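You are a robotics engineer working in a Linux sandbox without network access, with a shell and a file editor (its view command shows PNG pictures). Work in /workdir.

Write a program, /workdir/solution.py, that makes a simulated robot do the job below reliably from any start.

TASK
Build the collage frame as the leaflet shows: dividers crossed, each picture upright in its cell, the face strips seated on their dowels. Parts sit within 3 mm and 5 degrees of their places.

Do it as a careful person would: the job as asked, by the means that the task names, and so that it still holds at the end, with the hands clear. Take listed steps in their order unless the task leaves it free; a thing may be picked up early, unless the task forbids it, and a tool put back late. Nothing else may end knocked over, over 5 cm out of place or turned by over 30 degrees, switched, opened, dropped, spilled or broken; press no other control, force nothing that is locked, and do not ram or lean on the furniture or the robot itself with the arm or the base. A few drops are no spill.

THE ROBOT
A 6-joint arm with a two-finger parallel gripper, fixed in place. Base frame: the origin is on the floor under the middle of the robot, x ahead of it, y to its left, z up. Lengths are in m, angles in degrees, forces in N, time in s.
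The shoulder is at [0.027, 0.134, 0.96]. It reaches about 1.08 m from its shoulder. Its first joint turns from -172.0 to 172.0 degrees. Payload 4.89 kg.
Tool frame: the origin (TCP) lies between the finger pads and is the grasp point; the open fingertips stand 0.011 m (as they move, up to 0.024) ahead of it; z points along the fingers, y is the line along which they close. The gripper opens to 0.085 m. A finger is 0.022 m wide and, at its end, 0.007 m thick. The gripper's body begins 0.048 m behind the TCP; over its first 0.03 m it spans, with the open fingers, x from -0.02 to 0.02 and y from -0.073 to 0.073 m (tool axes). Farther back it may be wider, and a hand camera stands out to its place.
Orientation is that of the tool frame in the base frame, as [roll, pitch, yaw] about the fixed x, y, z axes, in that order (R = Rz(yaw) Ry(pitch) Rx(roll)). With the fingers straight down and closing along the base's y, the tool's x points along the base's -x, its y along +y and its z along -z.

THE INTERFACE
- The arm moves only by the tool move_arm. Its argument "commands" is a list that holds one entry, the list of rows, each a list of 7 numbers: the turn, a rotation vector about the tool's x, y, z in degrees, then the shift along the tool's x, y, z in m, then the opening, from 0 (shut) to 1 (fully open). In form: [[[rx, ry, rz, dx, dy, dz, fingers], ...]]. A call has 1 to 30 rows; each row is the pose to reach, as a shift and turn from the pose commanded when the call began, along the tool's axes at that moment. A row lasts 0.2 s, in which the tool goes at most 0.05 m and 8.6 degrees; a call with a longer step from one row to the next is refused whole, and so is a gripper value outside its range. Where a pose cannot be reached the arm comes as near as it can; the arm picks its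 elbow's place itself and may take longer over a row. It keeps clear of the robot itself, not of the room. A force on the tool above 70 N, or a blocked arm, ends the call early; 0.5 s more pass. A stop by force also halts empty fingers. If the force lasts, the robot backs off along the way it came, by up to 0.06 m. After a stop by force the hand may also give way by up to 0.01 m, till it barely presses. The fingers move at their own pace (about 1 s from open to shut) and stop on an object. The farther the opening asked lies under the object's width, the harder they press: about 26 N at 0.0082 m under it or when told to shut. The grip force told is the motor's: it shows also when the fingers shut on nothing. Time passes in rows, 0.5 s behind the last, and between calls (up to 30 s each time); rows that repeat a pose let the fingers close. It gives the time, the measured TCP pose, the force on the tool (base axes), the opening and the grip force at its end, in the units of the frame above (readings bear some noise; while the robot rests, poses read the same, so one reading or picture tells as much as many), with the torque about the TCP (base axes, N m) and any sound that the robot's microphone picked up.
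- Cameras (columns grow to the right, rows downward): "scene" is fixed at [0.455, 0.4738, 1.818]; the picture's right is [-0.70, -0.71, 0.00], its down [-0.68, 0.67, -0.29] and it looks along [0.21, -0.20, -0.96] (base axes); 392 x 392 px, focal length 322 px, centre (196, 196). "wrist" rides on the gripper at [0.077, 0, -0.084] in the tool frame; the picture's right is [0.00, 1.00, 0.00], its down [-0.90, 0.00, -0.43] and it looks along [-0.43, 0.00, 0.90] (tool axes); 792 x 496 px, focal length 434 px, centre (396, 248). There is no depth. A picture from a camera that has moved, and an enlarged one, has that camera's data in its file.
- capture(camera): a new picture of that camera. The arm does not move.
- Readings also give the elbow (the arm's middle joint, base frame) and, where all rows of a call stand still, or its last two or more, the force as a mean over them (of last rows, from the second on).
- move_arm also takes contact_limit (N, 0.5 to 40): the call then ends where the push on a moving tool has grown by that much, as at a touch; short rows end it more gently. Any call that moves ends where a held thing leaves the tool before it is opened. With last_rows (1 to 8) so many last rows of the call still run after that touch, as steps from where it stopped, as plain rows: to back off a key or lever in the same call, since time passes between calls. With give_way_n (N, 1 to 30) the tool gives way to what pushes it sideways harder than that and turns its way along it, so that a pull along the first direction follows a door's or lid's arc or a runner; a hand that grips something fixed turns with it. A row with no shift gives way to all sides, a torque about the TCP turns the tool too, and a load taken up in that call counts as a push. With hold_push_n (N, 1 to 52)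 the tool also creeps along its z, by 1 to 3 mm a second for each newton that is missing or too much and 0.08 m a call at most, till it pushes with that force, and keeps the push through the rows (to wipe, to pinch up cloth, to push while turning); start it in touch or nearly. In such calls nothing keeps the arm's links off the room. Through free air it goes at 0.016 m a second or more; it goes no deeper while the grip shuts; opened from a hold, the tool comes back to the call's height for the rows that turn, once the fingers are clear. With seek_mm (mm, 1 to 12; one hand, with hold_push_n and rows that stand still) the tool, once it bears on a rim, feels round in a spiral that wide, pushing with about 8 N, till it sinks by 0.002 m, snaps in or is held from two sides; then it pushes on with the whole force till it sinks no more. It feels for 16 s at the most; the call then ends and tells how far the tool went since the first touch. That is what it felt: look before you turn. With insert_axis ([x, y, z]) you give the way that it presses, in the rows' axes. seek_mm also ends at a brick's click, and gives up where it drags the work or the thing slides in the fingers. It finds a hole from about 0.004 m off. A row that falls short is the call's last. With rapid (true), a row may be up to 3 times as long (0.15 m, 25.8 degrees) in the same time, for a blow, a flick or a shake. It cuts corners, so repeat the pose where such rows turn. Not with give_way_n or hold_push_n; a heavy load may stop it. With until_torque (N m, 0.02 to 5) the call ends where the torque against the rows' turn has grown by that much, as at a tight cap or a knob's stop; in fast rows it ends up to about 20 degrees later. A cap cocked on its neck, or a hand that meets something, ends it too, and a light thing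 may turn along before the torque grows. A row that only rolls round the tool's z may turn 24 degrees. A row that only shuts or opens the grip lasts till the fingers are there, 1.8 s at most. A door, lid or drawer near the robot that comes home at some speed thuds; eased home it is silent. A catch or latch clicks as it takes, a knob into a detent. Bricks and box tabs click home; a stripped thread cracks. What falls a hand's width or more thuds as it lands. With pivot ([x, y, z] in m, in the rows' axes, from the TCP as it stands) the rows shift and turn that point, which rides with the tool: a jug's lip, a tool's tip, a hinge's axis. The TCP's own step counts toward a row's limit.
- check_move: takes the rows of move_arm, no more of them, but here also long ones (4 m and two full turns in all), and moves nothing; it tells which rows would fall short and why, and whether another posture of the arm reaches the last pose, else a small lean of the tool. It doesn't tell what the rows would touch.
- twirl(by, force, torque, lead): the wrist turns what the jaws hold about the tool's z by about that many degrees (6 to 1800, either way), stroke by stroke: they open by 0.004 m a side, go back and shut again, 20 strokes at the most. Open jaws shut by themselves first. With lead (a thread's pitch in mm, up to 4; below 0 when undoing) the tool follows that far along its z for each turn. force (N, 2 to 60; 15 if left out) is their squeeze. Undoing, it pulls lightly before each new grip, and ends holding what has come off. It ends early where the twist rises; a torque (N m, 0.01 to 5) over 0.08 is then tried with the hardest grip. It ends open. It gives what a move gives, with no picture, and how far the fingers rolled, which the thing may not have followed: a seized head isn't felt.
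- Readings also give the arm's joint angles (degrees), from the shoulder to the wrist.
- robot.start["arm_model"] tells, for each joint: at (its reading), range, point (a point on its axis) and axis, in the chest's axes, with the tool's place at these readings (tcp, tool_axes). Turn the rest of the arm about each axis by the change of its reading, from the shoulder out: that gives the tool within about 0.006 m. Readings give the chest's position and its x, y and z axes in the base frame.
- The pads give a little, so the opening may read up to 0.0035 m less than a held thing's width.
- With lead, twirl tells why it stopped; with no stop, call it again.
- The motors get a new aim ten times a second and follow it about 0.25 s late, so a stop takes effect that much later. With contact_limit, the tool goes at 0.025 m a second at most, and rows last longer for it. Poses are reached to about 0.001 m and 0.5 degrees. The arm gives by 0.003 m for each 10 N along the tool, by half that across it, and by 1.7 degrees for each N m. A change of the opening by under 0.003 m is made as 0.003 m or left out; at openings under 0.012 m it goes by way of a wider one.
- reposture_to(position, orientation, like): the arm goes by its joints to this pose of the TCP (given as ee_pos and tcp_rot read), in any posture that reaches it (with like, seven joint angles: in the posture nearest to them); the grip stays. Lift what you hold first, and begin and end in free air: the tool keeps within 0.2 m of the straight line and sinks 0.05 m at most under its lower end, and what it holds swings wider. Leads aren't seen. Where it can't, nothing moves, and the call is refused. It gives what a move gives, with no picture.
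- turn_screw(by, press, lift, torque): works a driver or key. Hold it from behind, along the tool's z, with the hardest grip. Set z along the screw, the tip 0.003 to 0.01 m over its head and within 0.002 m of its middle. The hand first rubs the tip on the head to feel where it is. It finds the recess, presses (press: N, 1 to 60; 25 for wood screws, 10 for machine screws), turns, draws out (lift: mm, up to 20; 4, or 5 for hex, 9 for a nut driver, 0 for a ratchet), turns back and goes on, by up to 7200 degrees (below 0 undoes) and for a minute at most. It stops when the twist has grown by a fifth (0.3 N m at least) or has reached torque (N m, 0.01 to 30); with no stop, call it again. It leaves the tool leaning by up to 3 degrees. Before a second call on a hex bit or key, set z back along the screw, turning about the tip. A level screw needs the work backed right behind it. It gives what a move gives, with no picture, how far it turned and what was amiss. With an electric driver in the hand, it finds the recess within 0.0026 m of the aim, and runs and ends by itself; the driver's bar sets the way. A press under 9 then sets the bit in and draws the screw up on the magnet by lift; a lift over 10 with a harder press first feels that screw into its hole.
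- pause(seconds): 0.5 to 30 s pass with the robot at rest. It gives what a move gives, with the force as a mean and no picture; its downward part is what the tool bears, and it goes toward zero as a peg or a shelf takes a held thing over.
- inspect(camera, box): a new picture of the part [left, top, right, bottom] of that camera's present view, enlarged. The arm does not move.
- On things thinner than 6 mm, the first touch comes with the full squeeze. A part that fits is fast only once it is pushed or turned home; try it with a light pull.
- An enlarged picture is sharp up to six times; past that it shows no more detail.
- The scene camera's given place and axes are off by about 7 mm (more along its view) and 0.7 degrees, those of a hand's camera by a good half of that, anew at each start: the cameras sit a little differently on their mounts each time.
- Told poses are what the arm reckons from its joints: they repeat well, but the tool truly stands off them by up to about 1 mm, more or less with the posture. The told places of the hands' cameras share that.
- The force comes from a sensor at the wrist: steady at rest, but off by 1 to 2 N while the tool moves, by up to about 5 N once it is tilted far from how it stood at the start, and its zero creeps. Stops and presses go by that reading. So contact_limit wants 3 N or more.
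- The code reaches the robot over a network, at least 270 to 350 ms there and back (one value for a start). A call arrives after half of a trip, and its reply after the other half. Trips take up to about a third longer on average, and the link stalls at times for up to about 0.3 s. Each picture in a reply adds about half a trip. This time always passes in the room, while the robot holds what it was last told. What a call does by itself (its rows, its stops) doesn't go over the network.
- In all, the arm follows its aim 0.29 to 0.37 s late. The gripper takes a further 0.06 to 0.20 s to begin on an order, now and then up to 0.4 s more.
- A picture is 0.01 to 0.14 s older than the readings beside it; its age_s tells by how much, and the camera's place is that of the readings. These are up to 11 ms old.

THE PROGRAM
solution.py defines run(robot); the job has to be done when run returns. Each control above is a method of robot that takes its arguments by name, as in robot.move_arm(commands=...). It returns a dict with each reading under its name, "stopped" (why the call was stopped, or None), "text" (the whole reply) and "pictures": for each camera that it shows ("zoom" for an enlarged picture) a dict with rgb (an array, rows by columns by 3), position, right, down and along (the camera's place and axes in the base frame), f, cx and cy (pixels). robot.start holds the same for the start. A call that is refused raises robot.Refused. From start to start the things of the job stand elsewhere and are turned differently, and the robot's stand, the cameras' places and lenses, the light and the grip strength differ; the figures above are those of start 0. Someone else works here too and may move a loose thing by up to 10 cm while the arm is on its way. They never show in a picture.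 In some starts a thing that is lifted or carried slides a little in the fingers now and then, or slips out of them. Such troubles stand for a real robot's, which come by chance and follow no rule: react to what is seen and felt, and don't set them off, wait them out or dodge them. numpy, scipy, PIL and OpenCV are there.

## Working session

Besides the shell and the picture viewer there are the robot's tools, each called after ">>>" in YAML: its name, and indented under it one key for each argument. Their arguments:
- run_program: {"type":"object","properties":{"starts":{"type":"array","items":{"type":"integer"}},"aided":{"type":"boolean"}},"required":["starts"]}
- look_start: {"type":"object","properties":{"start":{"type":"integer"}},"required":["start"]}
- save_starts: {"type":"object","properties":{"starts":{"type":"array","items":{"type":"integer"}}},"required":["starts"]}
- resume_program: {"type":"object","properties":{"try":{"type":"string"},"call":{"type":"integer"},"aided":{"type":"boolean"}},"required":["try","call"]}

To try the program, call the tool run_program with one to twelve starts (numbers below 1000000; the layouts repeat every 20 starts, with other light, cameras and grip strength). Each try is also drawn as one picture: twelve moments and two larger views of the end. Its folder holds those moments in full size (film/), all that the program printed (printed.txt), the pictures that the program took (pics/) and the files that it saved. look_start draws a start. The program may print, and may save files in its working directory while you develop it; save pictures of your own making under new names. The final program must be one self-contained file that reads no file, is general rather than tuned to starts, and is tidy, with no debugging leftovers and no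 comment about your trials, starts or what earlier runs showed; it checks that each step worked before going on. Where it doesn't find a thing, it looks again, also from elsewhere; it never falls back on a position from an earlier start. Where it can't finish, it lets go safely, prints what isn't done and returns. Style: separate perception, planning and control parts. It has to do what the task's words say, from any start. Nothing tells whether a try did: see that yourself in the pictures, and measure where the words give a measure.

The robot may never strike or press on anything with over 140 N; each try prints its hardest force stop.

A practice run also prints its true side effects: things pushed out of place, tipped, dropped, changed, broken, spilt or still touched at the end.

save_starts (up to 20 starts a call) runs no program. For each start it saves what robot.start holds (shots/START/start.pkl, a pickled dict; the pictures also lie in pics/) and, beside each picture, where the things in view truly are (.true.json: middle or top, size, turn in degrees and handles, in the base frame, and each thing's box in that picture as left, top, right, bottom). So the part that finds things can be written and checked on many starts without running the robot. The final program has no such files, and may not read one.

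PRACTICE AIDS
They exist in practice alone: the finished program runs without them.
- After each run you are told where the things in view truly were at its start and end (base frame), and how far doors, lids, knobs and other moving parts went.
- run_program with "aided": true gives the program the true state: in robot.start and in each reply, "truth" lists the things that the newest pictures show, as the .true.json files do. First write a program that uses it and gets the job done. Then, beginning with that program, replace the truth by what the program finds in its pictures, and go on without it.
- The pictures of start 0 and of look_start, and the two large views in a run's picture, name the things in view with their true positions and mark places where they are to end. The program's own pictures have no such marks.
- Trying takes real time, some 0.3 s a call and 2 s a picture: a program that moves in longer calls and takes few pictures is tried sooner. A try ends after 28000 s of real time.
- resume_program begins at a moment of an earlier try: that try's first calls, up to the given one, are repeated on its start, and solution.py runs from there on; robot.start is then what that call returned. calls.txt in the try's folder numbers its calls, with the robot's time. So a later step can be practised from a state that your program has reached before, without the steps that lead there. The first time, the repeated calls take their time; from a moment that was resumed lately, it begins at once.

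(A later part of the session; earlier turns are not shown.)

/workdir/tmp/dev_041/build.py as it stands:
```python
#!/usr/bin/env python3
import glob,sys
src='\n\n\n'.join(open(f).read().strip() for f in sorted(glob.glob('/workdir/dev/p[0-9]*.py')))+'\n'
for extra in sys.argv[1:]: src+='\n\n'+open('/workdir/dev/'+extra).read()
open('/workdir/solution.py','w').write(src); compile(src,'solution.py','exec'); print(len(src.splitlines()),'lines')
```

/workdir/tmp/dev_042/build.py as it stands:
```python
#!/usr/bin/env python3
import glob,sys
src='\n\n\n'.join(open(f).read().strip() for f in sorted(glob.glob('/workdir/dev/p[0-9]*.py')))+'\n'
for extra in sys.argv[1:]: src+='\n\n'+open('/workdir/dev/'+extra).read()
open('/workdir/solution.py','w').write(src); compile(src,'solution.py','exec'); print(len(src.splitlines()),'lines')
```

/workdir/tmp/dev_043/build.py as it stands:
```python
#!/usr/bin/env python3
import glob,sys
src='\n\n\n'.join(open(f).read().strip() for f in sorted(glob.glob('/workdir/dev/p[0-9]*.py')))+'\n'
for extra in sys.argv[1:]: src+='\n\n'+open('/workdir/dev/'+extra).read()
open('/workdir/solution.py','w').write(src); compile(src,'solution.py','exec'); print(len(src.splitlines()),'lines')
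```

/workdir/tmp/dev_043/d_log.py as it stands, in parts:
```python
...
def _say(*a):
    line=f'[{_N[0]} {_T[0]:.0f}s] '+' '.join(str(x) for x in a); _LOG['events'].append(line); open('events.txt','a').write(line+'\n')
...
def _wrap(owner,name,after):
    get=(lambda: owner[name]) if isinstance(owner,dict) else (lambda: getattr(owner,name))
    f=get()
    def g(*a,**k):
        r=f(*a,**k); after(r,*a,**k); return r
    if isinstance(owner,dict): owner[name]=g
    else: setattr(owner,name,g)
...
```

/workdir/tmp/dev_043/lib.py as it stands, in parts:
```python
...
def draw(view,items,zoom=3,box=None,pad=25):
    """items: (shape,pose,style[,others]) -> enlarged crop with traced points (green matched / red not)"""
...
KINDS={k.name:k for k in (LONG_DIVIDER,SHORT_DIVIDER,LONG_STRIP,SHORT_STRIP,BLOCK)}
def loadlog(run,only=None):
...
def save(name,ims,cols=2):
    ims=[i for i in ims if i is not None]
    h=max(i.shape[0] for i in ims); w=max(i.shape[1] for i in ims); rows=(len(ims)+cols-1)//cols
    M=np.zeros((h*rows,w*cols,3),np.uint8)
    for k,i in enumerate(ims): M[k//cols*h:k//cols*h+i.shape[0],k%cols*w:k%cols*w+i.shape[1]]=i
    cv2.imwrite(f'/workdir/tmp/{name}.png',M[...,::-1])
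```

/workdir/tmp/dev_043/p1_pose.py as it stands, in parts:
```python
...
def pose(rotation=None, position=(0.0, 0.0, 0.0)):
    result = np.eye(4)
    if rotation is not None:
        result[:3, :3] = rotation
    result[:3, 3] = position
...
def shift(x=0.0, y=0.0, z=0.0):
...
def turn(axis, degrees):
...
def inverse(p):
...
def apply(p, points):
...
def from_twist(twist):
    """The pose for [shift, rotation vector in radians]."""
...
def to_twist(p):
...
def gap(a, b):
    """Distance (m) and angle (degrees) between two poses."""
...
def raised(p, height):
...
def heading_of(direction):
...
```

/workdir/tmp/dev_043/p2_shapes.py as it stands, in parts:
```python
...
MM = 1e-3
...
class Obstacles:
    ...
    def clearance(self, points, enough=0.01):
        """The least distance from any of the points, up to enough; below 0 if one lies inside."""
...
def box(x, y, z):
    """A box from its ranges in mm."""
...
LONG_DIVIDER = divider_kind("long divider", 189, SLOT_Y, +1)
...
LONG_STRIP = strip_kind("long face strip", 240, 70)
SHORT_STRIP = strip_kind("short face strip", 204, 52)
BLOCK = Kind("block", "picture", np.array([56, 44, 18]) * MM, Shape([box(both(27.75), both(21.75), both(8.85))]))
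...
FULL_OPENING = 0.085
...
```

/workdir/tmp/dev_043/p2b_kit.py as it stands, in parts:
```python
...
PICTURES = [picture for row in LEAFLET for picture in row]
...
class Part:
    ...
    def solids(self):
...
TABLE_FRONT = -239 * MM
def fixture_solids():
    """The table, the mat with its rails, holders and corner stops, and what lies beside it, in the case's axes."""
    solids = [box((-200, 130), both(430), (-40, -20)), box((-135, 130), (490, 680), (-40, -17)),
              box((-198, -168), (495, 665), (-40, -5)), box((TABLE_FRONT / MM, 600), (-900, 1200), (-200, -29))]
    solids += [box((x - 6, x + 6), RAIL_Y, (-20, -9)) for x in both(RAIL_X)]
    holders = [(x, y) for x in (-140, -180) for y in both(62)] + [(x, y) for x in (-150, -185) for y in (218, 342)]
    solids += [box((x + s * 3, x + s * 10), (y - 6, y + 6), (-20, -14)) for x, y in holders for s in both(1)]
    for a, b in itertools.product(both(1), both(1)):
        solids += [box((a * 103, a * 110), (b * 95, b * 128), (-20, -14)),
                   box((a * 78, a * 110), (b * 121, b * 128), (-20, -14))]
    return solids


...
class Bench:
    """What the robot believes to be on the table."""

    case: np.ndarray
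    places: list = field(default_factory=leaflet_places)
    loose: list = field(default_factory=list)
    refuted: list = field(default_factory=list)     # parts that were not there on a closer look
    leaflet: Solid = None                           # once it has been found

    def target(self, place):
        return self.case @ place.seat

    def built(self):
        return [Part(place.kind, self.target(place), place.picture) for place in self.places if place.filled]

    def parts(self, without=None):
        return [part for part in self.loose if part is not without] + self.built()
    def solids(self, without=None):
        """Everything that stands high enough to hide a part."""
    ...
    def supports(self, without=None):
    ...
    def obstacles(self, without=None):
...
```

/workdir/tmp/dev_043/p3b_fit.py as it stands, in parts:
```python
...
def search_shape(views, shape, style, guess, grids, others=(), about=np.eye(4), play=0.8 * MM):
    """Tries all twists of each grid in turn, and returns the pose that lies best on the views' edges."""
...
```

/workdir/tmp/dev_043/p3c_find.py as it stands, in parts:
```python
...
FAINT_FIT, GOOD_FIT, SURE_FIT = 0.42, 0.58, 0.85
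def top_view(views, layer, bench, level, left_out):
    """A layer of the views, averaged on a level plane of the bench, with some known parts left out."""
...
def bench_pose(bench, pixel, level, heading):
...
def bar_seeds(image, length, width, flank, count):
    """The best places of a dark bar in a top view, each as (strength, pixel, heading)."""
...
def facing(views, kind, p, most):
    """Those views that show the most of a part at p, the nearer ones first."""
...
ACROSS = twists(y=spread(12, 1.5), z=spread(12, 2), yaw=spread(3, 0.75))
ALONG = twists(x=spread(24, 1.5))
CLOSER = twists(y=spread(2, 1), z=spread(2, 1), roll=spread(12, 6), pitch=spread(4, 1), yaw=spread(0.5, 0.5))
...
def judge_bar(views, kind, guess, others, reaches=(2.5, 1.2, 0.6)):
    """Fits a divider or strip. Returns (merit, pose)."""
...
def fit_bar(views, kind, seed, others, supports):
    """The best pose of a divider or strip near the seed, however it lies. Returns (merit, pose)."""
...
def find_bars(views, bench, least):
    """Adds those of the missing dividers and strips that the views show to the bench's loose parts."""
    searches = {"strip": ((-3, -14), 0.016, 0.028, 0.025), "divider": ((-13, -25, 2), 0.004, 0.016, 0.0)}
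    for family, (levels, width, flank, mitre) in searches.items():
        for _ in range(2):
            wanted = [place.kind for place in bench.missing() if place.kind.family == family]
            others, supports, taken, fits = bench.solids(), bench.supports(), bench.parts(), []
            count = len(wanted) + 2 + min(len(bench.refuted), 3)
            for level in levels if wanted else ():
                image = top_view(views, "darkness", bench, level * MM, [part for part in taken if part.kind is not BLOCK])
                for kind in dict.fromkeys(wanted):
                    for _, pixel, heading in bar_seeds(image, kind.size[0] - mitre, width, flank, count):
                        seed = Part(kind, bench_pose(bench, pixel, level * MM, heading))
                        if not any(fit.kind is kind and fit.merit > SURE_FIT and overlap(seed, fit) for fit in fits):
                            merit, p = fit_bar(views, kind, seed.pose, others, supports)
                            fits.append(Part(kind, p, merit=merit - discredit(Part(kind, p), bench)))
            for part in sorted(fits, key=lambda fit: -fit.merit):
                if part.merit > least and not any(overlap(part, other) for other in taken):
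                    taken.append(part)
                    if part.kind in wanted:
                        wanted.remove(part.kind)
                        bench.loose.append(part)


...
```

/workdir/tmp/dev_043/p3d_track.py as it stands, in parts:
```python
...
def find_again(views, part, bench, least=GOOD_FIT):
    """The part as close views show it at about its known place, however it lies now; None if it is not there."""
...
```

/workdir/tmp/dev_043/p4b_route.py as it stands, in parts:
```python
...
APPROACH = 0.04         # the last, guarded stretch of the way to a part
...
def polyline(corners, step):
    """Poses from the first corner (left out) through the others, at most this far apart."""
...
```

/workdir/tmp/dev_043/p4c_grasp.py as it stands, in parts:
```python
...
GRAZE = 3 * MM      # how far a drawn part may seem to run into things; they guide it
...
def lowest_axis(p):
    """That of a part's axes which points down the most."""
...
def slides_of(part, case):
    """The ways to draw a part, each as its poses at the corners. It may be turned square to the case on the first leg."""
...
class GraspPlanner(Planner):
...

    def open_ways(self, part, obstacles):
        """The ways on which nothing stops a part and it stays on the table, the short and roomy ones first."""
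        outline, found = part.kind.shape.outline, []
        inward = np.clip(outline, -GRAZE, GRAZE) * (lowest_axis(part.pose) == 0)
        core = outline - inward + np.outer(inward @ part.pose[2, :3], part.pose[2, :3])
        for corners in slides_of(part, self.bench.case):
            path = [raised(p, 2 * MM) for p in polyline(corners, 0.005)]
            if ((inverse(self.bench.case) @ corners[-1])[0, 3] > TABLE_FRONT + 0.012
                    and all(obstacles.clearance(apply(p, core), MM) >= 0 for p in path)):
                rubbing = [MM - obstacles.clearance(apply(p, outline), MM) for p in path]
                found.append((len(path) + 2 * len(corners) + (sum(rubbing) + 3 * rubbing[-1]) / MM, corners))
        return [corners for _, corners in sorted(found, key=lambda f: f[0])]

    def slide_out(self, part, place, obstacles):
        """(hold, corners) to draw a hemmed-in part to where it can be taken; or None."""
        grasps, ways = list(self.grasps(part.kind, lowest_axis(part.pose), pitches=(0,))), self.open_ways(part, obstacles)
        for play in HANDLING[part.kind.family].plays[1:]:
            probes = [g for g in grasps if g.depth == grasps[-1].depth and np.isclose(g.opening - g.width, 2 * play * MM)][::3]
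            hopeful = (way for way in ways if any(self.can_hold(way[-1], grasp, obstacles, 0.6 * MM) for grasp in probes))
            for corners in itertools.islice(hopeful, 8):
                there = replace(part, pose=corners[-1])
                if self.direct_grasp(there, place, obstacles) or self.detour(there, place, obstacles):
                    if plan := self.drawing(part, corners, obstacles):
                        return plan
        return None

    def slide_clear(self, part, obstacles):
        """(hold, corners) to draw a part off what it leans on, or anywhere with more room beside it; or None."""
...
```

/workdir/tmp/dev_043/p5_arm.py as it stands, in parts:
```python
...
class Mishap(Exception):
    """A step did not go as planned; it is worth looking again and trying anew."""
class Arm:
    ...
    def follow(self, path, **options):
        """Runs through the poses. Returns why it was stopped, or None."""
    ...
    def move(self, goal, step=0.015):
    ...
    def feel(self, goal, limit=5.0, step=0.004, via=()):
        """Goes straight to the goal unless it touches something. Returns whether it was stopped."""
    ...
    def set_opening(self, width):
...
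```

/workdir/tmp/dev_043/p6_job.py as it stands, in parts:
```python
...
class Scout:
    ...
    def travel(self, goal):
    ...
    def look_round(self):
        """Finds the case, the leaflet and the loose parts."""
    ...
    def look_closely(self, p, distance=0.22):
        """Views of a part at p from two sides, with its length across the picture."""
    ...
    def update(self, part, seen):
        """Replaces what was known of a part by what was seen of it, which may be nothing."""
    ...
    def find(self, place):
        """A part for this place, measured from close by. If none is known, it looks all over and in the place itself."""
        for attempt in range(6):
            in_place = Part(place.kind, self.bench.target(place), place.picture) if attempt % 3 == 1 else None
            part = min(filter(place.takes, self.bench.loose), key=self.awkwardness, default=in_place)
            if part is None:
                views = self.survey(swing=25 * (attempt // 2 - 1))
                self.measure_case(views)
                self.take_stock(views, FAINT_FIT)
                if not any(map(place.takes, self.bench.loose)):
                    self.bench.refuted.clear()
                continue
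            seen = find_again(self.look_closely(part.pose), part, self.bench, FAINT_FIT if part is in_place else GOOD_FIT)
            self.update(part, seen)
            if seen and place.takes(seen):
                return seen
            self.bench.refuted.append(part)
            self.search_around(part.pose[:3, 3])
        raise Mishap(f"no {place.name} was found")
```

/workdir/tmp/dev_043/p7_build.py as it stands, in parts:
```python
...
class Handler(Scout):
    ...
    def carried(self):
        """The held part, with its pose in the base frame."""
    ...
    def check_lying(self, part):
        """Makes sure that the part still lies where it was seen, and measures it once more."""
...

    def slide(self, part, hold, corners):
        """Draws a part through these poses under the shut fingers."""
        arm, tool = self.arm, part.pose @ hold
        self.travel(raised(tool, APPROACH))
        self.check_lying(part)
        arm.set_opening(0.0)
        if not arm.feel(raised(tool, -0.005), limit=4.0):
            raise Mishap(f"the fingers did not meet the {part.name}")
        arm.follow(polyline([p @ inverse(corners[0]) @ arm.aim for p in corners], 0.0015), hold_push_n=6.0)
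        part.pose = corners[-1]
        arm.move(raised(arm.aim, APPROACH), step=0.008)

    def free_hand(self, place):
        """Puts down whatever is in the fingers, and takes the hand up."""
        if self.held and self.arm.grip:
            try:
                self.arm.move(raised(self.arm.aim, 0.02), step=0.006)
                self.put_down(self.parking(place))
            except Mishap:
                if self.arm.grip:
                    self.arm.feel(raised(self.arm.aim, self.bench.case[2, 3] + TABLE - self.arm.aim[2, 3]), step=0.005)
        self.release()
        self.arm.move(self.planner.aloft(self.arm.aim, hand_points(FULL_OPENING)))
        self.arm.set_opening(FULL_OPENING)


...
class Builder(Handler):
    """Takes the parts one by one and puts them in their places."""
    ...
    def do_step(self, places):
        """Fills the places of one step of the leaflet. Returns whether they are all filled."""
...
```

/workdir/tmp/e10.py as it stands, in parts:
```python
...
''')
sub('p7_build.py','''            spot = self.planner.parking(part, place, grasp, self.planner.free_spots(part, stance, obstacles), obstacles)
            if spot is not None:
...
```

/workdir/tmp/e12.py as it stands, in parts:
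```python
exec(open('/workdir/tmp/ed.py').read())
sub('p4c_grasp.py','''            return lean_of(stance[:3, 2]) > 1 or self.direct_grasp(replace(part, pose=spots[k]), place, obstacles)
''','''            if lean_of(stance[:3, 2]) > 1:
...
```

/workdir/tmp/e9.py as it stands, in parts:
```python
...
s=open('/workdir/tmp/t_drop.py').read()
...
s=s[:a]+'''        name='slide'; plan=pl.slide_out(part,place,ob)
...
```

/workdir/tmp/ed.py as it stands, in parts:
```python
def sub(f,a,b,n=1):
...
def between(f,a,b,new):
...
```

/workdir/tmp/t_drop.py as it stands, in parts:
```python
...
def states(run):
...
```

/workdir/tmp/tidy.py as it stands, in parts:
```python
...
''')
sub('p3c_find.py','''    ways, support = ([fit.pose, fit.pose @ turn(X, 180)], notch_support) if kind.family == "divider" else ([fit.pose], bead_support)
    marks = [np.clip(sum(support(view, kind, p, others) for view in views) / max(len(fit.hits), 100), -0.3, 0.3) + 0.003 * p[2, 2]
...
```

```bash
cd /workdir && cat dev/p3d_track.py; sed -n 1,76p dev/p1_pose.py | grep -n "^def " ; grep -n "class Obstacles" -A45 dev/p2_shapes.py
```

```text
# ======================================================================================
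# Perception: checking on known things
# ======================================================================================

NEARBY = (twists(x=spread(6, 1), y=spread(6, 1), yaw=spread(3, 1)), twists(x=spread(2, 1), z=spread(4, 1), pitch=spread(3, 1)))


def style_of(kind):
    return "colour" if kind is BLOCK else "dark"


def lies_flat(kind, p):
    """Whether it is a divider that lies on one of its faces."""
    return kind.family == "divider" and abs(p[2, 1]) > 0.8


def find_again(views, part, bench, least=GOOD_FIT):
    """The part as close views show it at about its known place, however it lies now; None if it is not there."""
    others, supports = bench.solids(part), bench.supports(part)
    seed = shift(*part.pose[:3, 3]) @ turn(Z, heading_of(part.pose[:3, 0]))
    if part.kind is BLOCK:
        fit = fit_shape(views, BLOCK.shape, "colour", search_shape(views, BLOCK.shape, "colour", part.pose, NEARBY, others),
                        leeway(3, 3, 3, 5, 5, 5), others=others)
        merit, p = (fit.quality, fit.pose) if fit.quality > GOOD_FIT + 0.1 else fit_block(views, seed, others, supports)
        reading = read_block(views, p) if merit > least - 0.08 else None
        return reading and replace(reading[0], merit=merit)
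    merit, p = judge_bar(views, part.kind, search_shape(views, part.kind.shape, "dark", part.pose, NEARBY, others), others)
    merit *= settled(Part(part.kind, p), supports)
    if merit < SURE_FIT:
        merit, p = max((merit, p), fit_bar(views, part.kind, seed, others, supports), key=lambda r: r[0])
    if lies_flat(part.kind, p) and abs(p[2, 2]) < 0.26:     # a slight roll of its narrow face hardly shows
        p = p @ turn(X, np.degrees(np.arctan(p[2, 2] / p[2, 1])))
    return replace(part, pose=p, merit=merit) if merit > least else None


def track_part(view, part, others):
    """Fits a part that is expected to lie where it was, to one more view."""
    return fit_shape([view], part.kind.shape, style_of(part.kind), part.pose, leeway(1, 1, 0.4, 0.5, 0.5, 0.7), others=others)


def track_held(view, held):
    """Fits the part in the fingers. The pads keep it in line, but it may slide and swivel between them."""
    shape, style, about = held.kind.shape, style_of(held.kind), inverse(held.pose)
    guess, reaches = view.tool @ held.pose, (2, 1, 0.5, 0.3)
    if held.kind.family == "divider":   # seen edge-on, it shows neither its depth nor its swivel
        slack, grid, pitches = leeway(3, 0.5, 0.02, 0.1, 0.02, 0.02), twists(x=spread(14, 0.5), y=spread(1, 0.5)), (0,)
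    else:
        slack, grid = leeway(3, 0.5, 1.5, 0.5, 2, 0.05), twists(x=spread(12, 1), z=spread(8, 2), pitch=spread(8, 2))
        pitches = (0, -14, 14, -28, 28)

    def plausibility(fit):
        return fit.quality - gap(guess, fit.pose)[1] / 150

    best = fit_shape([view], shape, style, guess, slack, reaches, about=about)
    if best.quality < SURE_FIT:
        starts = [search_shape([view], shape, style, guess @ about @ turn(Y, pitch) @ held.pose, [grid], about=about)
                  for pitch in pitches]
        rival = max((fit_shape([view], shape, style, p, slack, reaches, about=about) for p in starts), key=plausibility)
        best = rival if plausibility(rival) > plausibility(best) + 0.04 else best
    if style == "dark":     # the two edges of an end face lie close together and are easily confused
        p = search_shape([view], shape, style, best.pose, [twists(x=spread(3, 0.2))], about=about, play=0.2 * MM)
        best = fit_shape([view], shape, style, p, slack, (0.6, 0.4, 0.3), about=about)
    return best


def track_seated(views, part, others):
    """Fits a part that has been let go in its place, where it may have stuck on the way down."""
    shape, style, slack = part.kind.shape, style_of(part.kind), leeway(1, 1, 2, 2, 2, 1)
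    grid = twists(z=np.arange(0, 10.1, 1), pitch=spread(6, 0.75), roll=spread(12, 3) if part.kind is BLOCK else (0,))
    home, raised_up = (fit_shape(views, shape, style, p, slack, (1.5, 1.0, 0.6), others)
                       for p in (part.pose, search_shape(views, shape, style, part.pose, [grid], others)))
    return raised_up if raised_up.quality > home.quality + 0.05 else home


def track_case(views, bench, in_front=()):
    """The pose of the case, which lies loose between its corner stops on a loose mat; None if the views do not tell."""
    def fitted(p):
        others = [solid for part in [*replace(bench, case=p).parts(), *in_front] for solid in part.solids]
        return fit_shape(views, CASE, "light", p, leeway(1.5, 1.5, 1, 0.15, 0.15, 0.7), (2.5, 1.2, 0.6, 0.4), others)

    fit = fitted(bench.case)
    if fit.quality > 0.5 and fit.matched > 40:
        return fit.pose
    # It may have been pushed along: each round dark spot near one of its holes is tried as that hole.
    middle = bench.case[:3, 3]
    spots = [spot for view in views[:2] for spot in view.onto_level(view.dark_spots(3.2 * MM * view.scale(middle)), middle[2])]
    fits = [fitted(shift(*spot) @ turn(Z, yaw) @ shift(*-hole) @ bench.case) for spot in spots
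            for hole in apply(bench.case, HOLES) if np.linalg.norm(spot - hole) < 0.05 for yaw in (0, -2, 2)]
    fit = max(fits, key=lambda f: f.quality * f.matched, default=fit)
    return fit.pose if fit.quality > 0.65 and fit.matched > 30 else None


8:def unit(v):
12:def pose(rotation=None, position=(0.0, 0.0, 0.0)):
20:def shift(x=0.0, y=0.0, z=0.0):
24:def turn(axis, degrees):
28:def inverse(p):
32:def apply(p, points):
36:def from_twist(twist):
41:def to_twist(p):
45:def gap(a, b):
51:def blend(a, b, share):
55:def raised(p, height):
59:def heading_of(direction):
63:def lean_of(direction):
72:def hand_turn(heading=0.0, pitch=0.0, roll=0.0):
56:class Obstacles:
57-    """Solids to keep clear of, and hollows that are cut out of them."""
58-
59-    def __init__(self, solids, hollows=()):
60-        self.solids, self.hollows = solids, hollows
61-        self.low = np.array([solid.corners.min(0) for solid in solids])
62-        self.high = np.array([solid.corners.max(0) for solid in solids])
63-
64-    def clearance(self, points, enough=0.01):
65-        """The least distance from any of the points, up to enough; below 0 if one lies inside."""
66-        low, high, least = self.low - enough, self.high + enough, enough
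67-        for hollow in self.hollows:
68-            points = points[hollow.distances(points) > 0]
69-        for k in np.flatnonzero(np.all((low < points.max(0)) & (high > points.min(0)), 1)):
70-            near = points[np.all((points > low[k]) & (points < high[k]), 1)]
71-            least = self.solids[k].distances(near).min(initial=least)
72-        return least
73-
74-    def tops(self, points):
75-        """The height of the highest solid on the plumb line through each point; 0 where there is none."""
76-        spans = [solid.span(points * (1, 1, 0), Z) for solid in self.solids]
77-        return np.max([np.where(enter < leave, leave, 0.0) for enter, leave in spans], 0)
78-
79-
80-def box(x, y, z):
81-    """A box from its ranges in mm."""
82-    return Solid(np.array(list(itertools.product(x, y, z))) * MM)
83-
84-
85-def both(value):
86-    return (-value, value)
87-
88-
89-class Shape:
90-    """Solids, with points along their edges (each with its direction and its two face normals)."""
91-
92-    def __init__(self, solids, edges=None, spacing=3 * MM):
93-        self.solids, self.corners = solids, np.vstack([solid.corners for solid in solids])
94-        rows = []
95-        for a, b, first, second in edges or [edge for solid in solids for edge in solid.edges()]:
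96-            length = np.linalg.norm(b - a)
97-            count = max(int(length / spacing), 3 if length > 3.5 * MM else 1)
98-            rows += [[a + (b - a) * (k + 1) / (count + 1), unit(b - a), first, second] for k in range(count)]
99-        self.points, self.tangents, self.first, self.second = np.swapaxes(rows, 0, 1)
100-        self.outline = np.vstack([self.points, self.corners])
101-        x = self.points[:, 0]
```

```bash
cd /workdir && cat > tmp/t_onframe.py <<'EOF'
exec(open('/workdir/dev/lib.py').read())
L,op,vs=loadlog('043_start333',list(range(164,264)))
PIC={p.name:p for p in PICTURES}
def bench():
    b=Bench(vs[212].case)
    for k in (0,1,2,3,13,15): b.places[k].filled=True
    b.loose=[Part(KINDS[k],p,PIC.get(n)) for k,p,n in L['loose']]+[Part(LONG_STRIP,b.case@from_twist(np.r_[-.0003,.1996,-.0007,np.radians([0.17,179.8,-.24])]))]
    return b
b=bench(); V=vs[210:225]
true=b.case@from_twist(np.r_[-.07739,.04804,.00952,np.radians([87.48,157.14,.21])])
print('rpy',Rotation.from_matrix((inverse(b.case)@true)[:3,:3]).as_euler('xyz',degrees=True).round())
ims=[]
for level in (-3,12):
    image=top_view(V,'darkness',b,level*MM,[p for p in b.parts() if p.kind is not BLOCK])
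    print(level,[(round(s,2),(apply(inverse(b.case),bench_pose(b,px,0,h)[:3,3])[:2]*1e3).round().tolist(),h) for s,px,h in bar_seeds(image,SHORT_STRIP.size[0]-.025,.016,.028,5)])
    ims.append(cv2.cvtColor((image.clip(0,1)*255).astype(np.uint8),cv2.COLOR_GRAY2RGB)[::-1,::-1].transpose(1,0,2)[:,::-1].copy())
    t=time.time(); m,p=fit_bar(V,SHORT_STRIP,b.case@shift(-.077,.048,level*MM)@turn(Z,heading_of((inverse(b.case)@true)[:3,0])),b.solids(),b.supports()); print(' fit',round(m,2),gap(p,true),round(time.time()-t))
ims+= [cv2.resize(v.rgb,None,fx=.6,fy=.6) for v in facing(V,SHORT_STRIP,true,2)]
save('onframe',ims)
t=time.time(); find_bars(V,b,FAINT_FIT); print([(p.name,round(p.merit,2),gap(p.pose,true)) for p in b.loose if p.kind is SHORT_STRIP],round(time.time()-t))
EOF
OMP_NUM_THREADS=1 python3 tmp/t_onframe.py
```

```text
rpy [180.   0. 122.]
-3 [(0.71, [-46.0, 70.0], np.float64(86.0)), (0.5, [224.0, 107.0], np.float64(82.0)), (0.44, [-51.0, -21.0], np.float64(88.0)), (0.43, [-11.0, -129.0], np.float64(0.0)), (0.38, [253.0, -14.0], np.float64(124.0))]
 fit 0.04 (np.float64(0.026011676708572812), np.float64(142.12060293940516)) 1
12 [(0.8, [-53.0, 33.0], np.float64(90.0)), (0.5, [214.0, 103.0], np.float64(84.0)), (0.46, [-48.0, 125.0], np.float64(88.0)), (0.43, [216.0, 13.0], np.float64(96.0)), (0.4, [-53.0, -57.0], np.float64(90.0))]
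 fit 0.06 (np.float64(0.008081721847224306), np.float64(5.674116339885055)) 1
[('short face strip', np.float64(0.45), (np.float64(0.036648744114136), np.float64(54.99304698448014)))] 6
```

View /workdir/tmp/onframe.png

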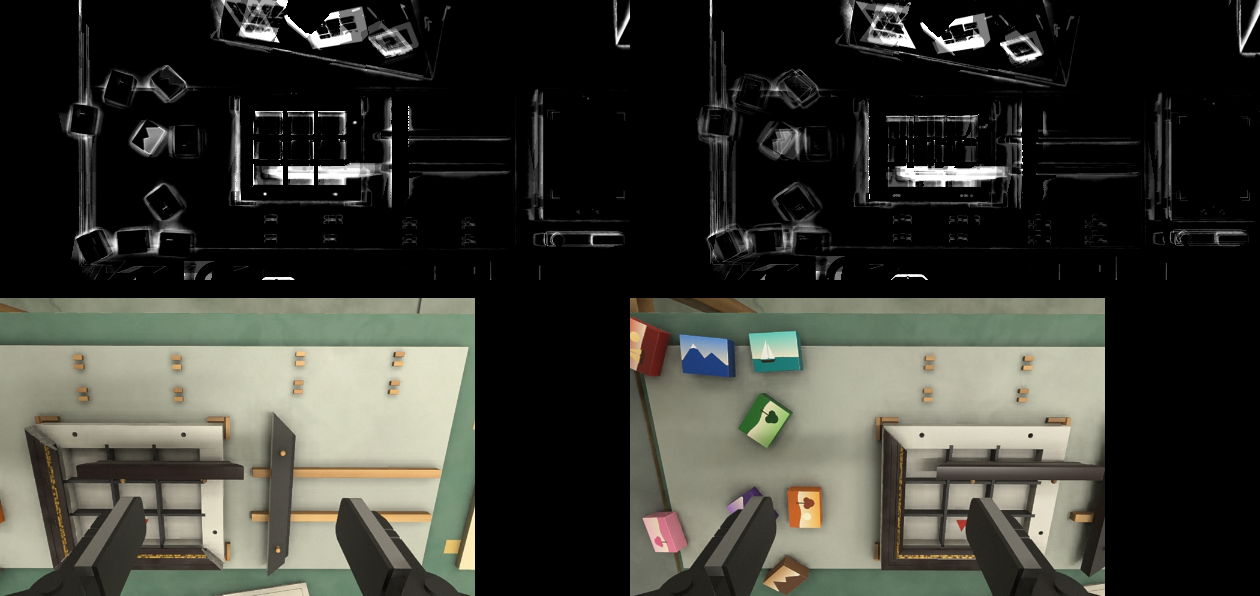

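```bash
cd /workdir && cat > tmp/e13.py <<'EOF'
exec(open('/workdir/tmp/ed.py').read())
sub('p3c_find.py','"strip": ((-3, -14), 0.016','"strip": ((-3, -14, 12), 0.016')
sub('p2b_kit.py','''        solids += [box((a * 103, a * 110), (b * 95, b * 128), (-20, -14)),
                   box((a * 78, a * 110), (b * 121, b * 128), (-20, -14))]''','''        solids += [box((a * 104, a * 111), (b * 98, b * 129), (-20, -14)),
                   box((a * 80, a * 111), (b * 122, b * 129), (-20, -14))]''')
sub('p2b_kit.py','''    leaflet: Solid = None                           # once it has been found
''','''    jams: list = field(default_factory=list)        # points that a drawn part did not get to
    leaflet: Solid = None                           # once it has been found
''')
between('p4c_grasp.py','    def open_ways(self','    def slide_out(self','''    def open_ways(self, part, obstacles):
        """The ways on which nothing stops a part and it stays on the table, the short and roomy ones first."""
        outline, jams, found = part.kind.shape.outline, np.reshape(self.bench.jams, (-1, 3)), []
        outward = np.clip(outline, -GRAZE, GRAZE) * (lowest_axis(part.pose) == 0)
        outward -= np.outer(outward @ part.pose[2, :3], part.pose[2, :3])
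        for corners in slides_of(part, self.bench.case):
            path = [raised(p, 2 * MM) for p in polyline(corners, 0.005)]
            if ((inverse(self.bench.case) @ corners[-1])[0, 3] > TABLE_FRONT + 0.012
                    and all(obstacles.clearance(apply(p, outline - outward), MM) >= 0 for p in path)):
                rubbing = [MM - obstacles.clearance(apply(p, outline + outward / 3), MM) for p in path]
                jammed = sum(np.sum(np.linalg.norm((jams - p[:3, 3])[:, :2], axis=1) < 1.5 * MM) for p in path)
                found.append((len(path) + 2 * len(corners) + (sum(rubbing) + 3 * rubbing[-1]) / MM + 5 * jammed, corners))
        return [corners for _, corners in sorted(found, key=lambda f: f[0])]

''')
between('p7_build.py','    def slide(self','    def free_hand(self','''    def slide(self, part, hold, corners):
        """Draws a part through these poses under the shut fingers, and looks how far it has come."""
        arm, tool, path = self.arm, part.pose @ hold, [part.pose] * 5 + polyline(corners, 0.0015)
        self.travel(raised(tool, APPROACH))
        self.check_lying(part)
        arm.set_opening(0.0)
        if not arm.feel(raised(tool, -0.005), limit=4.0):
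            raise Mishap(f"the fingers did not meet the {part.name}")
        arm.follow([p @ inverse(corners[0]) @ arm.aim for p in path], hold_push_n=6.0)      # the push builds up at rest
        arm.move(raised(arm.aim, APPROACH), step=0.008)
        arm.set_opening(FULL_OPENING)
        self.bench.loose.remove(part)
        views = self.look_closely(path[len(path) // 2])
        finds = [find_again(views, replace(part, pose=p), self.bench) for p in path[:4:-20] + path[:1]]
        seen = max(filter(None, finds), key=lambda find: find.merit, default=replace(part, pose=path[-1]))
        reached = np.argmin([gap(p, seen.pose)[0] for p in path])
        self.bench.jams += [p[:3, 3] for p in path[reached + 8:]]
        self.update(part, seen)

''')
sub('p6_job.py','''            part = min(filter(place.takes, self.bench.loose), key=self.awkwardness, default=in_place)
''','''            nearest_first = sorted(filter(place.takes, self.bench.loose), key=lambda part: gap(part.pose, self.bench.case)[0])
            part = min(nearest_first, key=self.awkwardness, default=in_place)
''')
EOF
python3 tmp/e13.py && python3 dev/build.py && sed -i 's/^true=.*/true=b.case@shift(-.052,.040,.015)@turn(Z,90)@turn(X,90)/' tmp/t_onframe.py && cat >> tmp/t_onframe.py <<'EOF'
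for p in b.loose:
    if p.kind is SHORT_STRIP:
        c=inverse(b.case)@p.pose; print((c[:3,3]*1e3).round(),Rotation.from_matrix(c[:3,:3]).as_euler('xyz',degrees=True).round())
        save('onframe',[draw(v,[(p.kind.shape,p.pose,'dark')],zoom=2) for v in facing(V,p.kind,p.pose,2)])
EOF
OMP_NUM_THREADS=1 python3 tmp/t_onframe.py
```

```text
2206 lines
rpy [90.  0. 90.]
-3 [(0.71, [-46.0, 70.0], np.float64(86.0)), (0.5, [224.0, 107.0], np.float64(82.0)), (0.44, [-51.0, -21.0], np.float64(88.0)), (0.43, [-11.0, -129.0], np.float64(0.0)), (0.38, [253.0, -14.0], np.float64(124.0))]
 fit 0.14 (np.float64(0.02674355128740991), np.float64(135.76510477288804)) 1
12 [(0.8, [-53.0, 33.0], np.float64(90.0)), (0.5, [214.0, 103.0], np.float64(84.0)), (0.46, [-48.0, 125.0], np.float64(88.0)), (0.43, [216.0, 13.0], np.float64(96.0)), (0.4, [-53.0, -57.0], np.float64(90.0))]
 fit 0.13 (np.float64(0.014457421424214068), np.float64(178.47826827905118)) 1
[('short face strip', np.float64(0.45), (np.float64(0.012403625245216683), np.float64(134.92660309336105)))] 9
[-41.  46.  14.] [-135.    1.   90.]
```

```bash
cd /workdir && cat >> tmp/t_onframe.py <<'EOF'
b=bench(); others=b.solids(); W=facing(V,SHORT_STRIP,true,6); res=[]
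for way in (90,-90):
  for roll in range(-180,180,15):
    st=turn(Z,way)@turn(X,roll); p=search_shape(W[:4],SHORT_STRIP.shape,'dark',b.case@shift(-.05,.036,.012)@st,(ACROSS,ALONG,CLOSER,ALONG,CLOSER),others,inverse(turn(X,roll)))
    m,p=judge_bar(W,SHORT_STRIP,p,others); c=inverse(b.case)@p; res.append((round(m,2),way,roll,(c[:3,3]*1e3).round().tolist(),Rotation.from_matrix(c[:3,:3]).as_euler('xyz',degrees=True).round().tolist(),p))
res.sort(key=lambda r:-r[0])
for r in res[:6]: print(r[:5])
save('onframe',[draw(v,[(SHORT_STRIP.shape,res[0][5],'dark',others)],zoom=2) for v in W[:4]])
EOF
OMP_NUM_THREADS=1 python3 tmp/t_onframe.py | tail -6
```

```text
(np.float64(0.51), 90, -105, [-48.0, 46.0, 20.0], [-106.0, -1.0, 91.0])
(np.float64(0.48), -90, -75, [-50.0, 45.0, 27.0], [-74.0, -1.0, -90.0])
(np.float64(0.44), -90, -105, [-49.0, 38.0, 27.0], [-81.0, -5.0, -91.0])
(np.float64(0.41), 90, -150, [-37.0, 10.0, 2.0], [-139.0, 0.0, 90.0])
(np.float64(0.41), 90, -120, [-42.0, 29.0, 16.0], [-136.0, 4.0, 89.0])
(np.float64(0.39), 90, -135, [-41.0, 28.0, 13.0], [-136.0, 2.0, 89.0])
```

View /workdir/tmp/onframe.png

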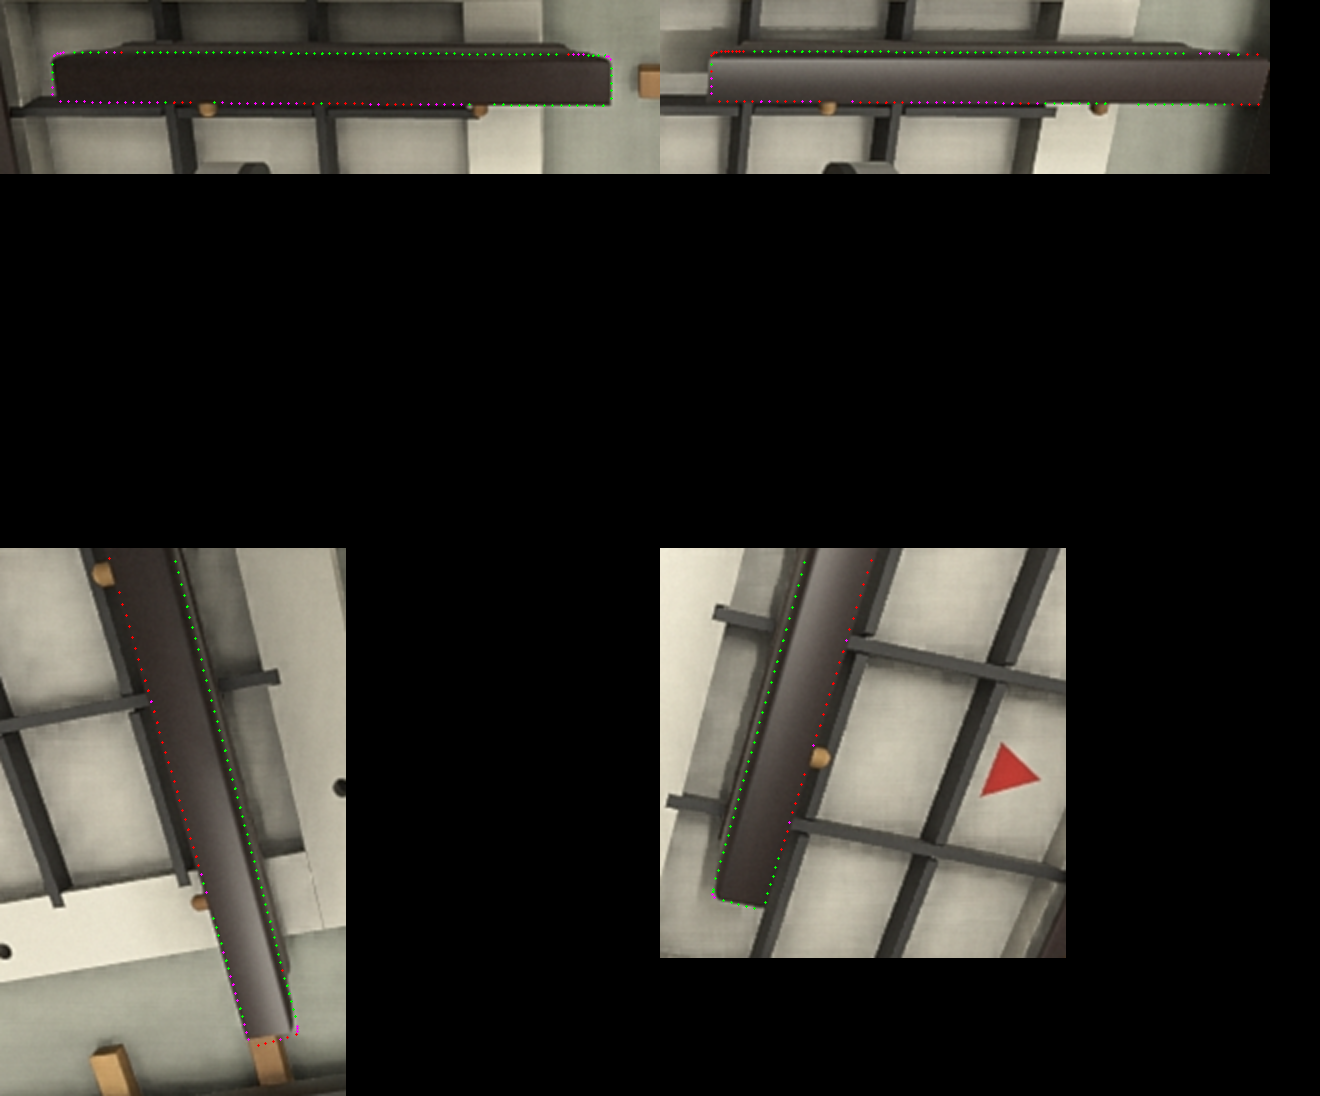

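```bash
cd /workdir && cat > tmp/t_jam.py <<'EOF'
exec(open('/workdir/tmp/t_drop.py').read().split("if __name__")[0])
L,op,b,pl=states('031_start65'); others=[p for p in b.loose if p.kind is not LONG_DIVIDER]; place=b.places[1]; b.places[0].filled=True
for x,y in ((-108.7,-4.4),(-114,0),(-117.4,-4.3),(-120,0),(-122.6,3)):
    b.jams=[]
    part=Part(LONG_DIVIDER,b.case@shift(x*MM,y*MM,-.018)@turn(Z,90)@turn(X,90)); b.loose=others+[part]
    for n in range(4):
        t=time.time(); ob=b.obstacles(part); plan=pl.slide_out(part,place,ob); name='out'
        if not plan: plan=pl.slide_clear(part,ob); name='clear'
        print((x,y),name,plan and [((inverse(b.case)@p)[:2,3]*1e3).round(1).tolist() for p in plan[1][1:]],'%.0fs'%(time.time()-t),flush=True)
        if not plan: break
        path=[part.pose]*5+polyline(plan[1],.0015); reached=np.argmin([gap(p,part.pose)[0] for p in path]); b.jams+=[p[:3,3] for p in path[reached+8:]]
EOF
OMP_NUM_THREADS=1 python3 tmp/t_jam.py
```

```text
(-108.7, -4.4) out [[-120.7, -4.4], [-120.7, -84.4]] 1s
(-108.7, -4.4) out [[-120.7, -4.4]] 2s
(-108.7, -4.4) out [[-122.7, -4.4]] 2s
(-108.7, -4.4) out [[-118.7, -4.4]] 2s
(-114, 0) out [[-120.0, 0.0]] 2s
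(-114, 0) out [[-120.0, 0.0]] 2s
(-114, 0) out [[-122.0, 0.0]] 2s
(-114, 0) out [[-118.0, 0.0]] 2s
(-117.4, -4.3) out [[-121.4, -4.3]] 2s
(-117.4, -4.3) out [[-119.4, -4.3], [-119.4, 75.7]] 1s
(-117.4, -4.3) out [[-121.4, -4.3]] 2s
(-117.4, -4.3) out [[-119.4, -4.3], [-119.4, -84.3]] 1s
(-120, 0) out [[-120.0, -80.0]] 1s
(-120, 0) out [[-120.0, 80.0]] 1s
(-120, 0) out [[-122.0, 0.0], [-122.0, 80.0]] 1s
(-120, 0) out [[-122.0, 0.0], [-122.0, -80.0]] 1s
(-122.6, 3) out [[-120.6, 3.0], [-120.6, 63.0]] 1s
(-122.6, 3) out [[-120.6, 3.0], [-120.6, -77.0]] 1s
(-122.6, 3) out [[-122.6, 63.0]] 1s
(-122.6, 3) out [[-118.6, 3.0], [-118.6, 63.0]] 1s
```

```bash
cd /workdir && cat > dev/d_lane2.py <<'EOF'
# ---- staged drops over the lane between holders and case, to practise the recovery
_RNG=[None]; _CNT=[0]
_insert=Builder.insert
def _ins(s,place,seat):
    b,arm,rng=s.bench,s.arm,_RNG[0]; _CNT[0]+=1
    if _CNT[0] in (1,3,4):
        p=b.case@shift(rng.uniform(-.126,-.106),rng.normal(0,.004),rng.uniform(.015,.036))
        p=min((p@turn(Z,h+rng.normal(0,1)) for h in (90,-90)),key=lambda q:gap(q,s.carried.pose)[1])
        s.travel(p@inverse(s.held.pose)); arm.move(arm.aim@turn(X,rng.choice((-1,1))*rng.uniform(6,16)))
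        _say('STAGE',_c(s.carried.pose))
        arm.grip=None; arm.opening=arm.width+.014; step=shift(rng.uniform(0,.004))
        arm.follow([np.linalg.matrix_power(step,n)@arm.aim for n in (1,2,3,4,4,4)])
        raise Mishap('staged drop')
    return _insert(s,place,seat)
Builder.insert=_ins
_wrap(GraspPlanner,'slide_clear',lambda r,*a:_say(' clear',r and ([_c(p) for p in r[1]],_tw(to_twist(r[0]))[:3])))
_wrap(GraspPlanner,'slanted_grasp',lambda r,*a:_say(' slanted',r and round(r.cost,1)))
_wrap(Builder,'slide',lambda r,s,*a:_say(' SLID jams',len(s.bench.jams)))
TRIES=30
def _build(s):
    s.look_round(); b=s.bench; _RNG[0]=np.random.default_rng(int(abs(b.case[0,3])*1e8))
    s.do_step([p for p in b.places if p.step==2])
Builder.build=_build
EOF
cp tmp/solved_divider.pkl tmp/solved_divider_old.pkl; (time OMP_NUM_THREADS=1 timeout 570 python3 tmp/t_drop.py again divider $(cat tmp/R.txt)) 2>&1 | tail -30
```

```text
030_start60 40 slide6+slide10+clear10+slide40+detour long divider at [-112, 42, -9] rpy [0, -2, 85] 19s
Counter({'slant': 72, 'slide+detour': 63, 'slide+slide+detour': 31, 'clear+slide+detour': 9, 'clear+detour': 5, 'slide+done': 2, 'slide+slide+clear+slide+detour': 1, 'slide+stand': 1, 'slide+slant': 1, 'slide+clear+detour': 1})

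real	7m8.452s
user	14m1.501s
sys	0m0.247s
```

```bash
cd /workdir && python3 dev/build.py d_log.py d_lane2.py && rm -rf tmp/dev_044 && cp -r dev tmp/dev_044
```

```text
2304 lines
```

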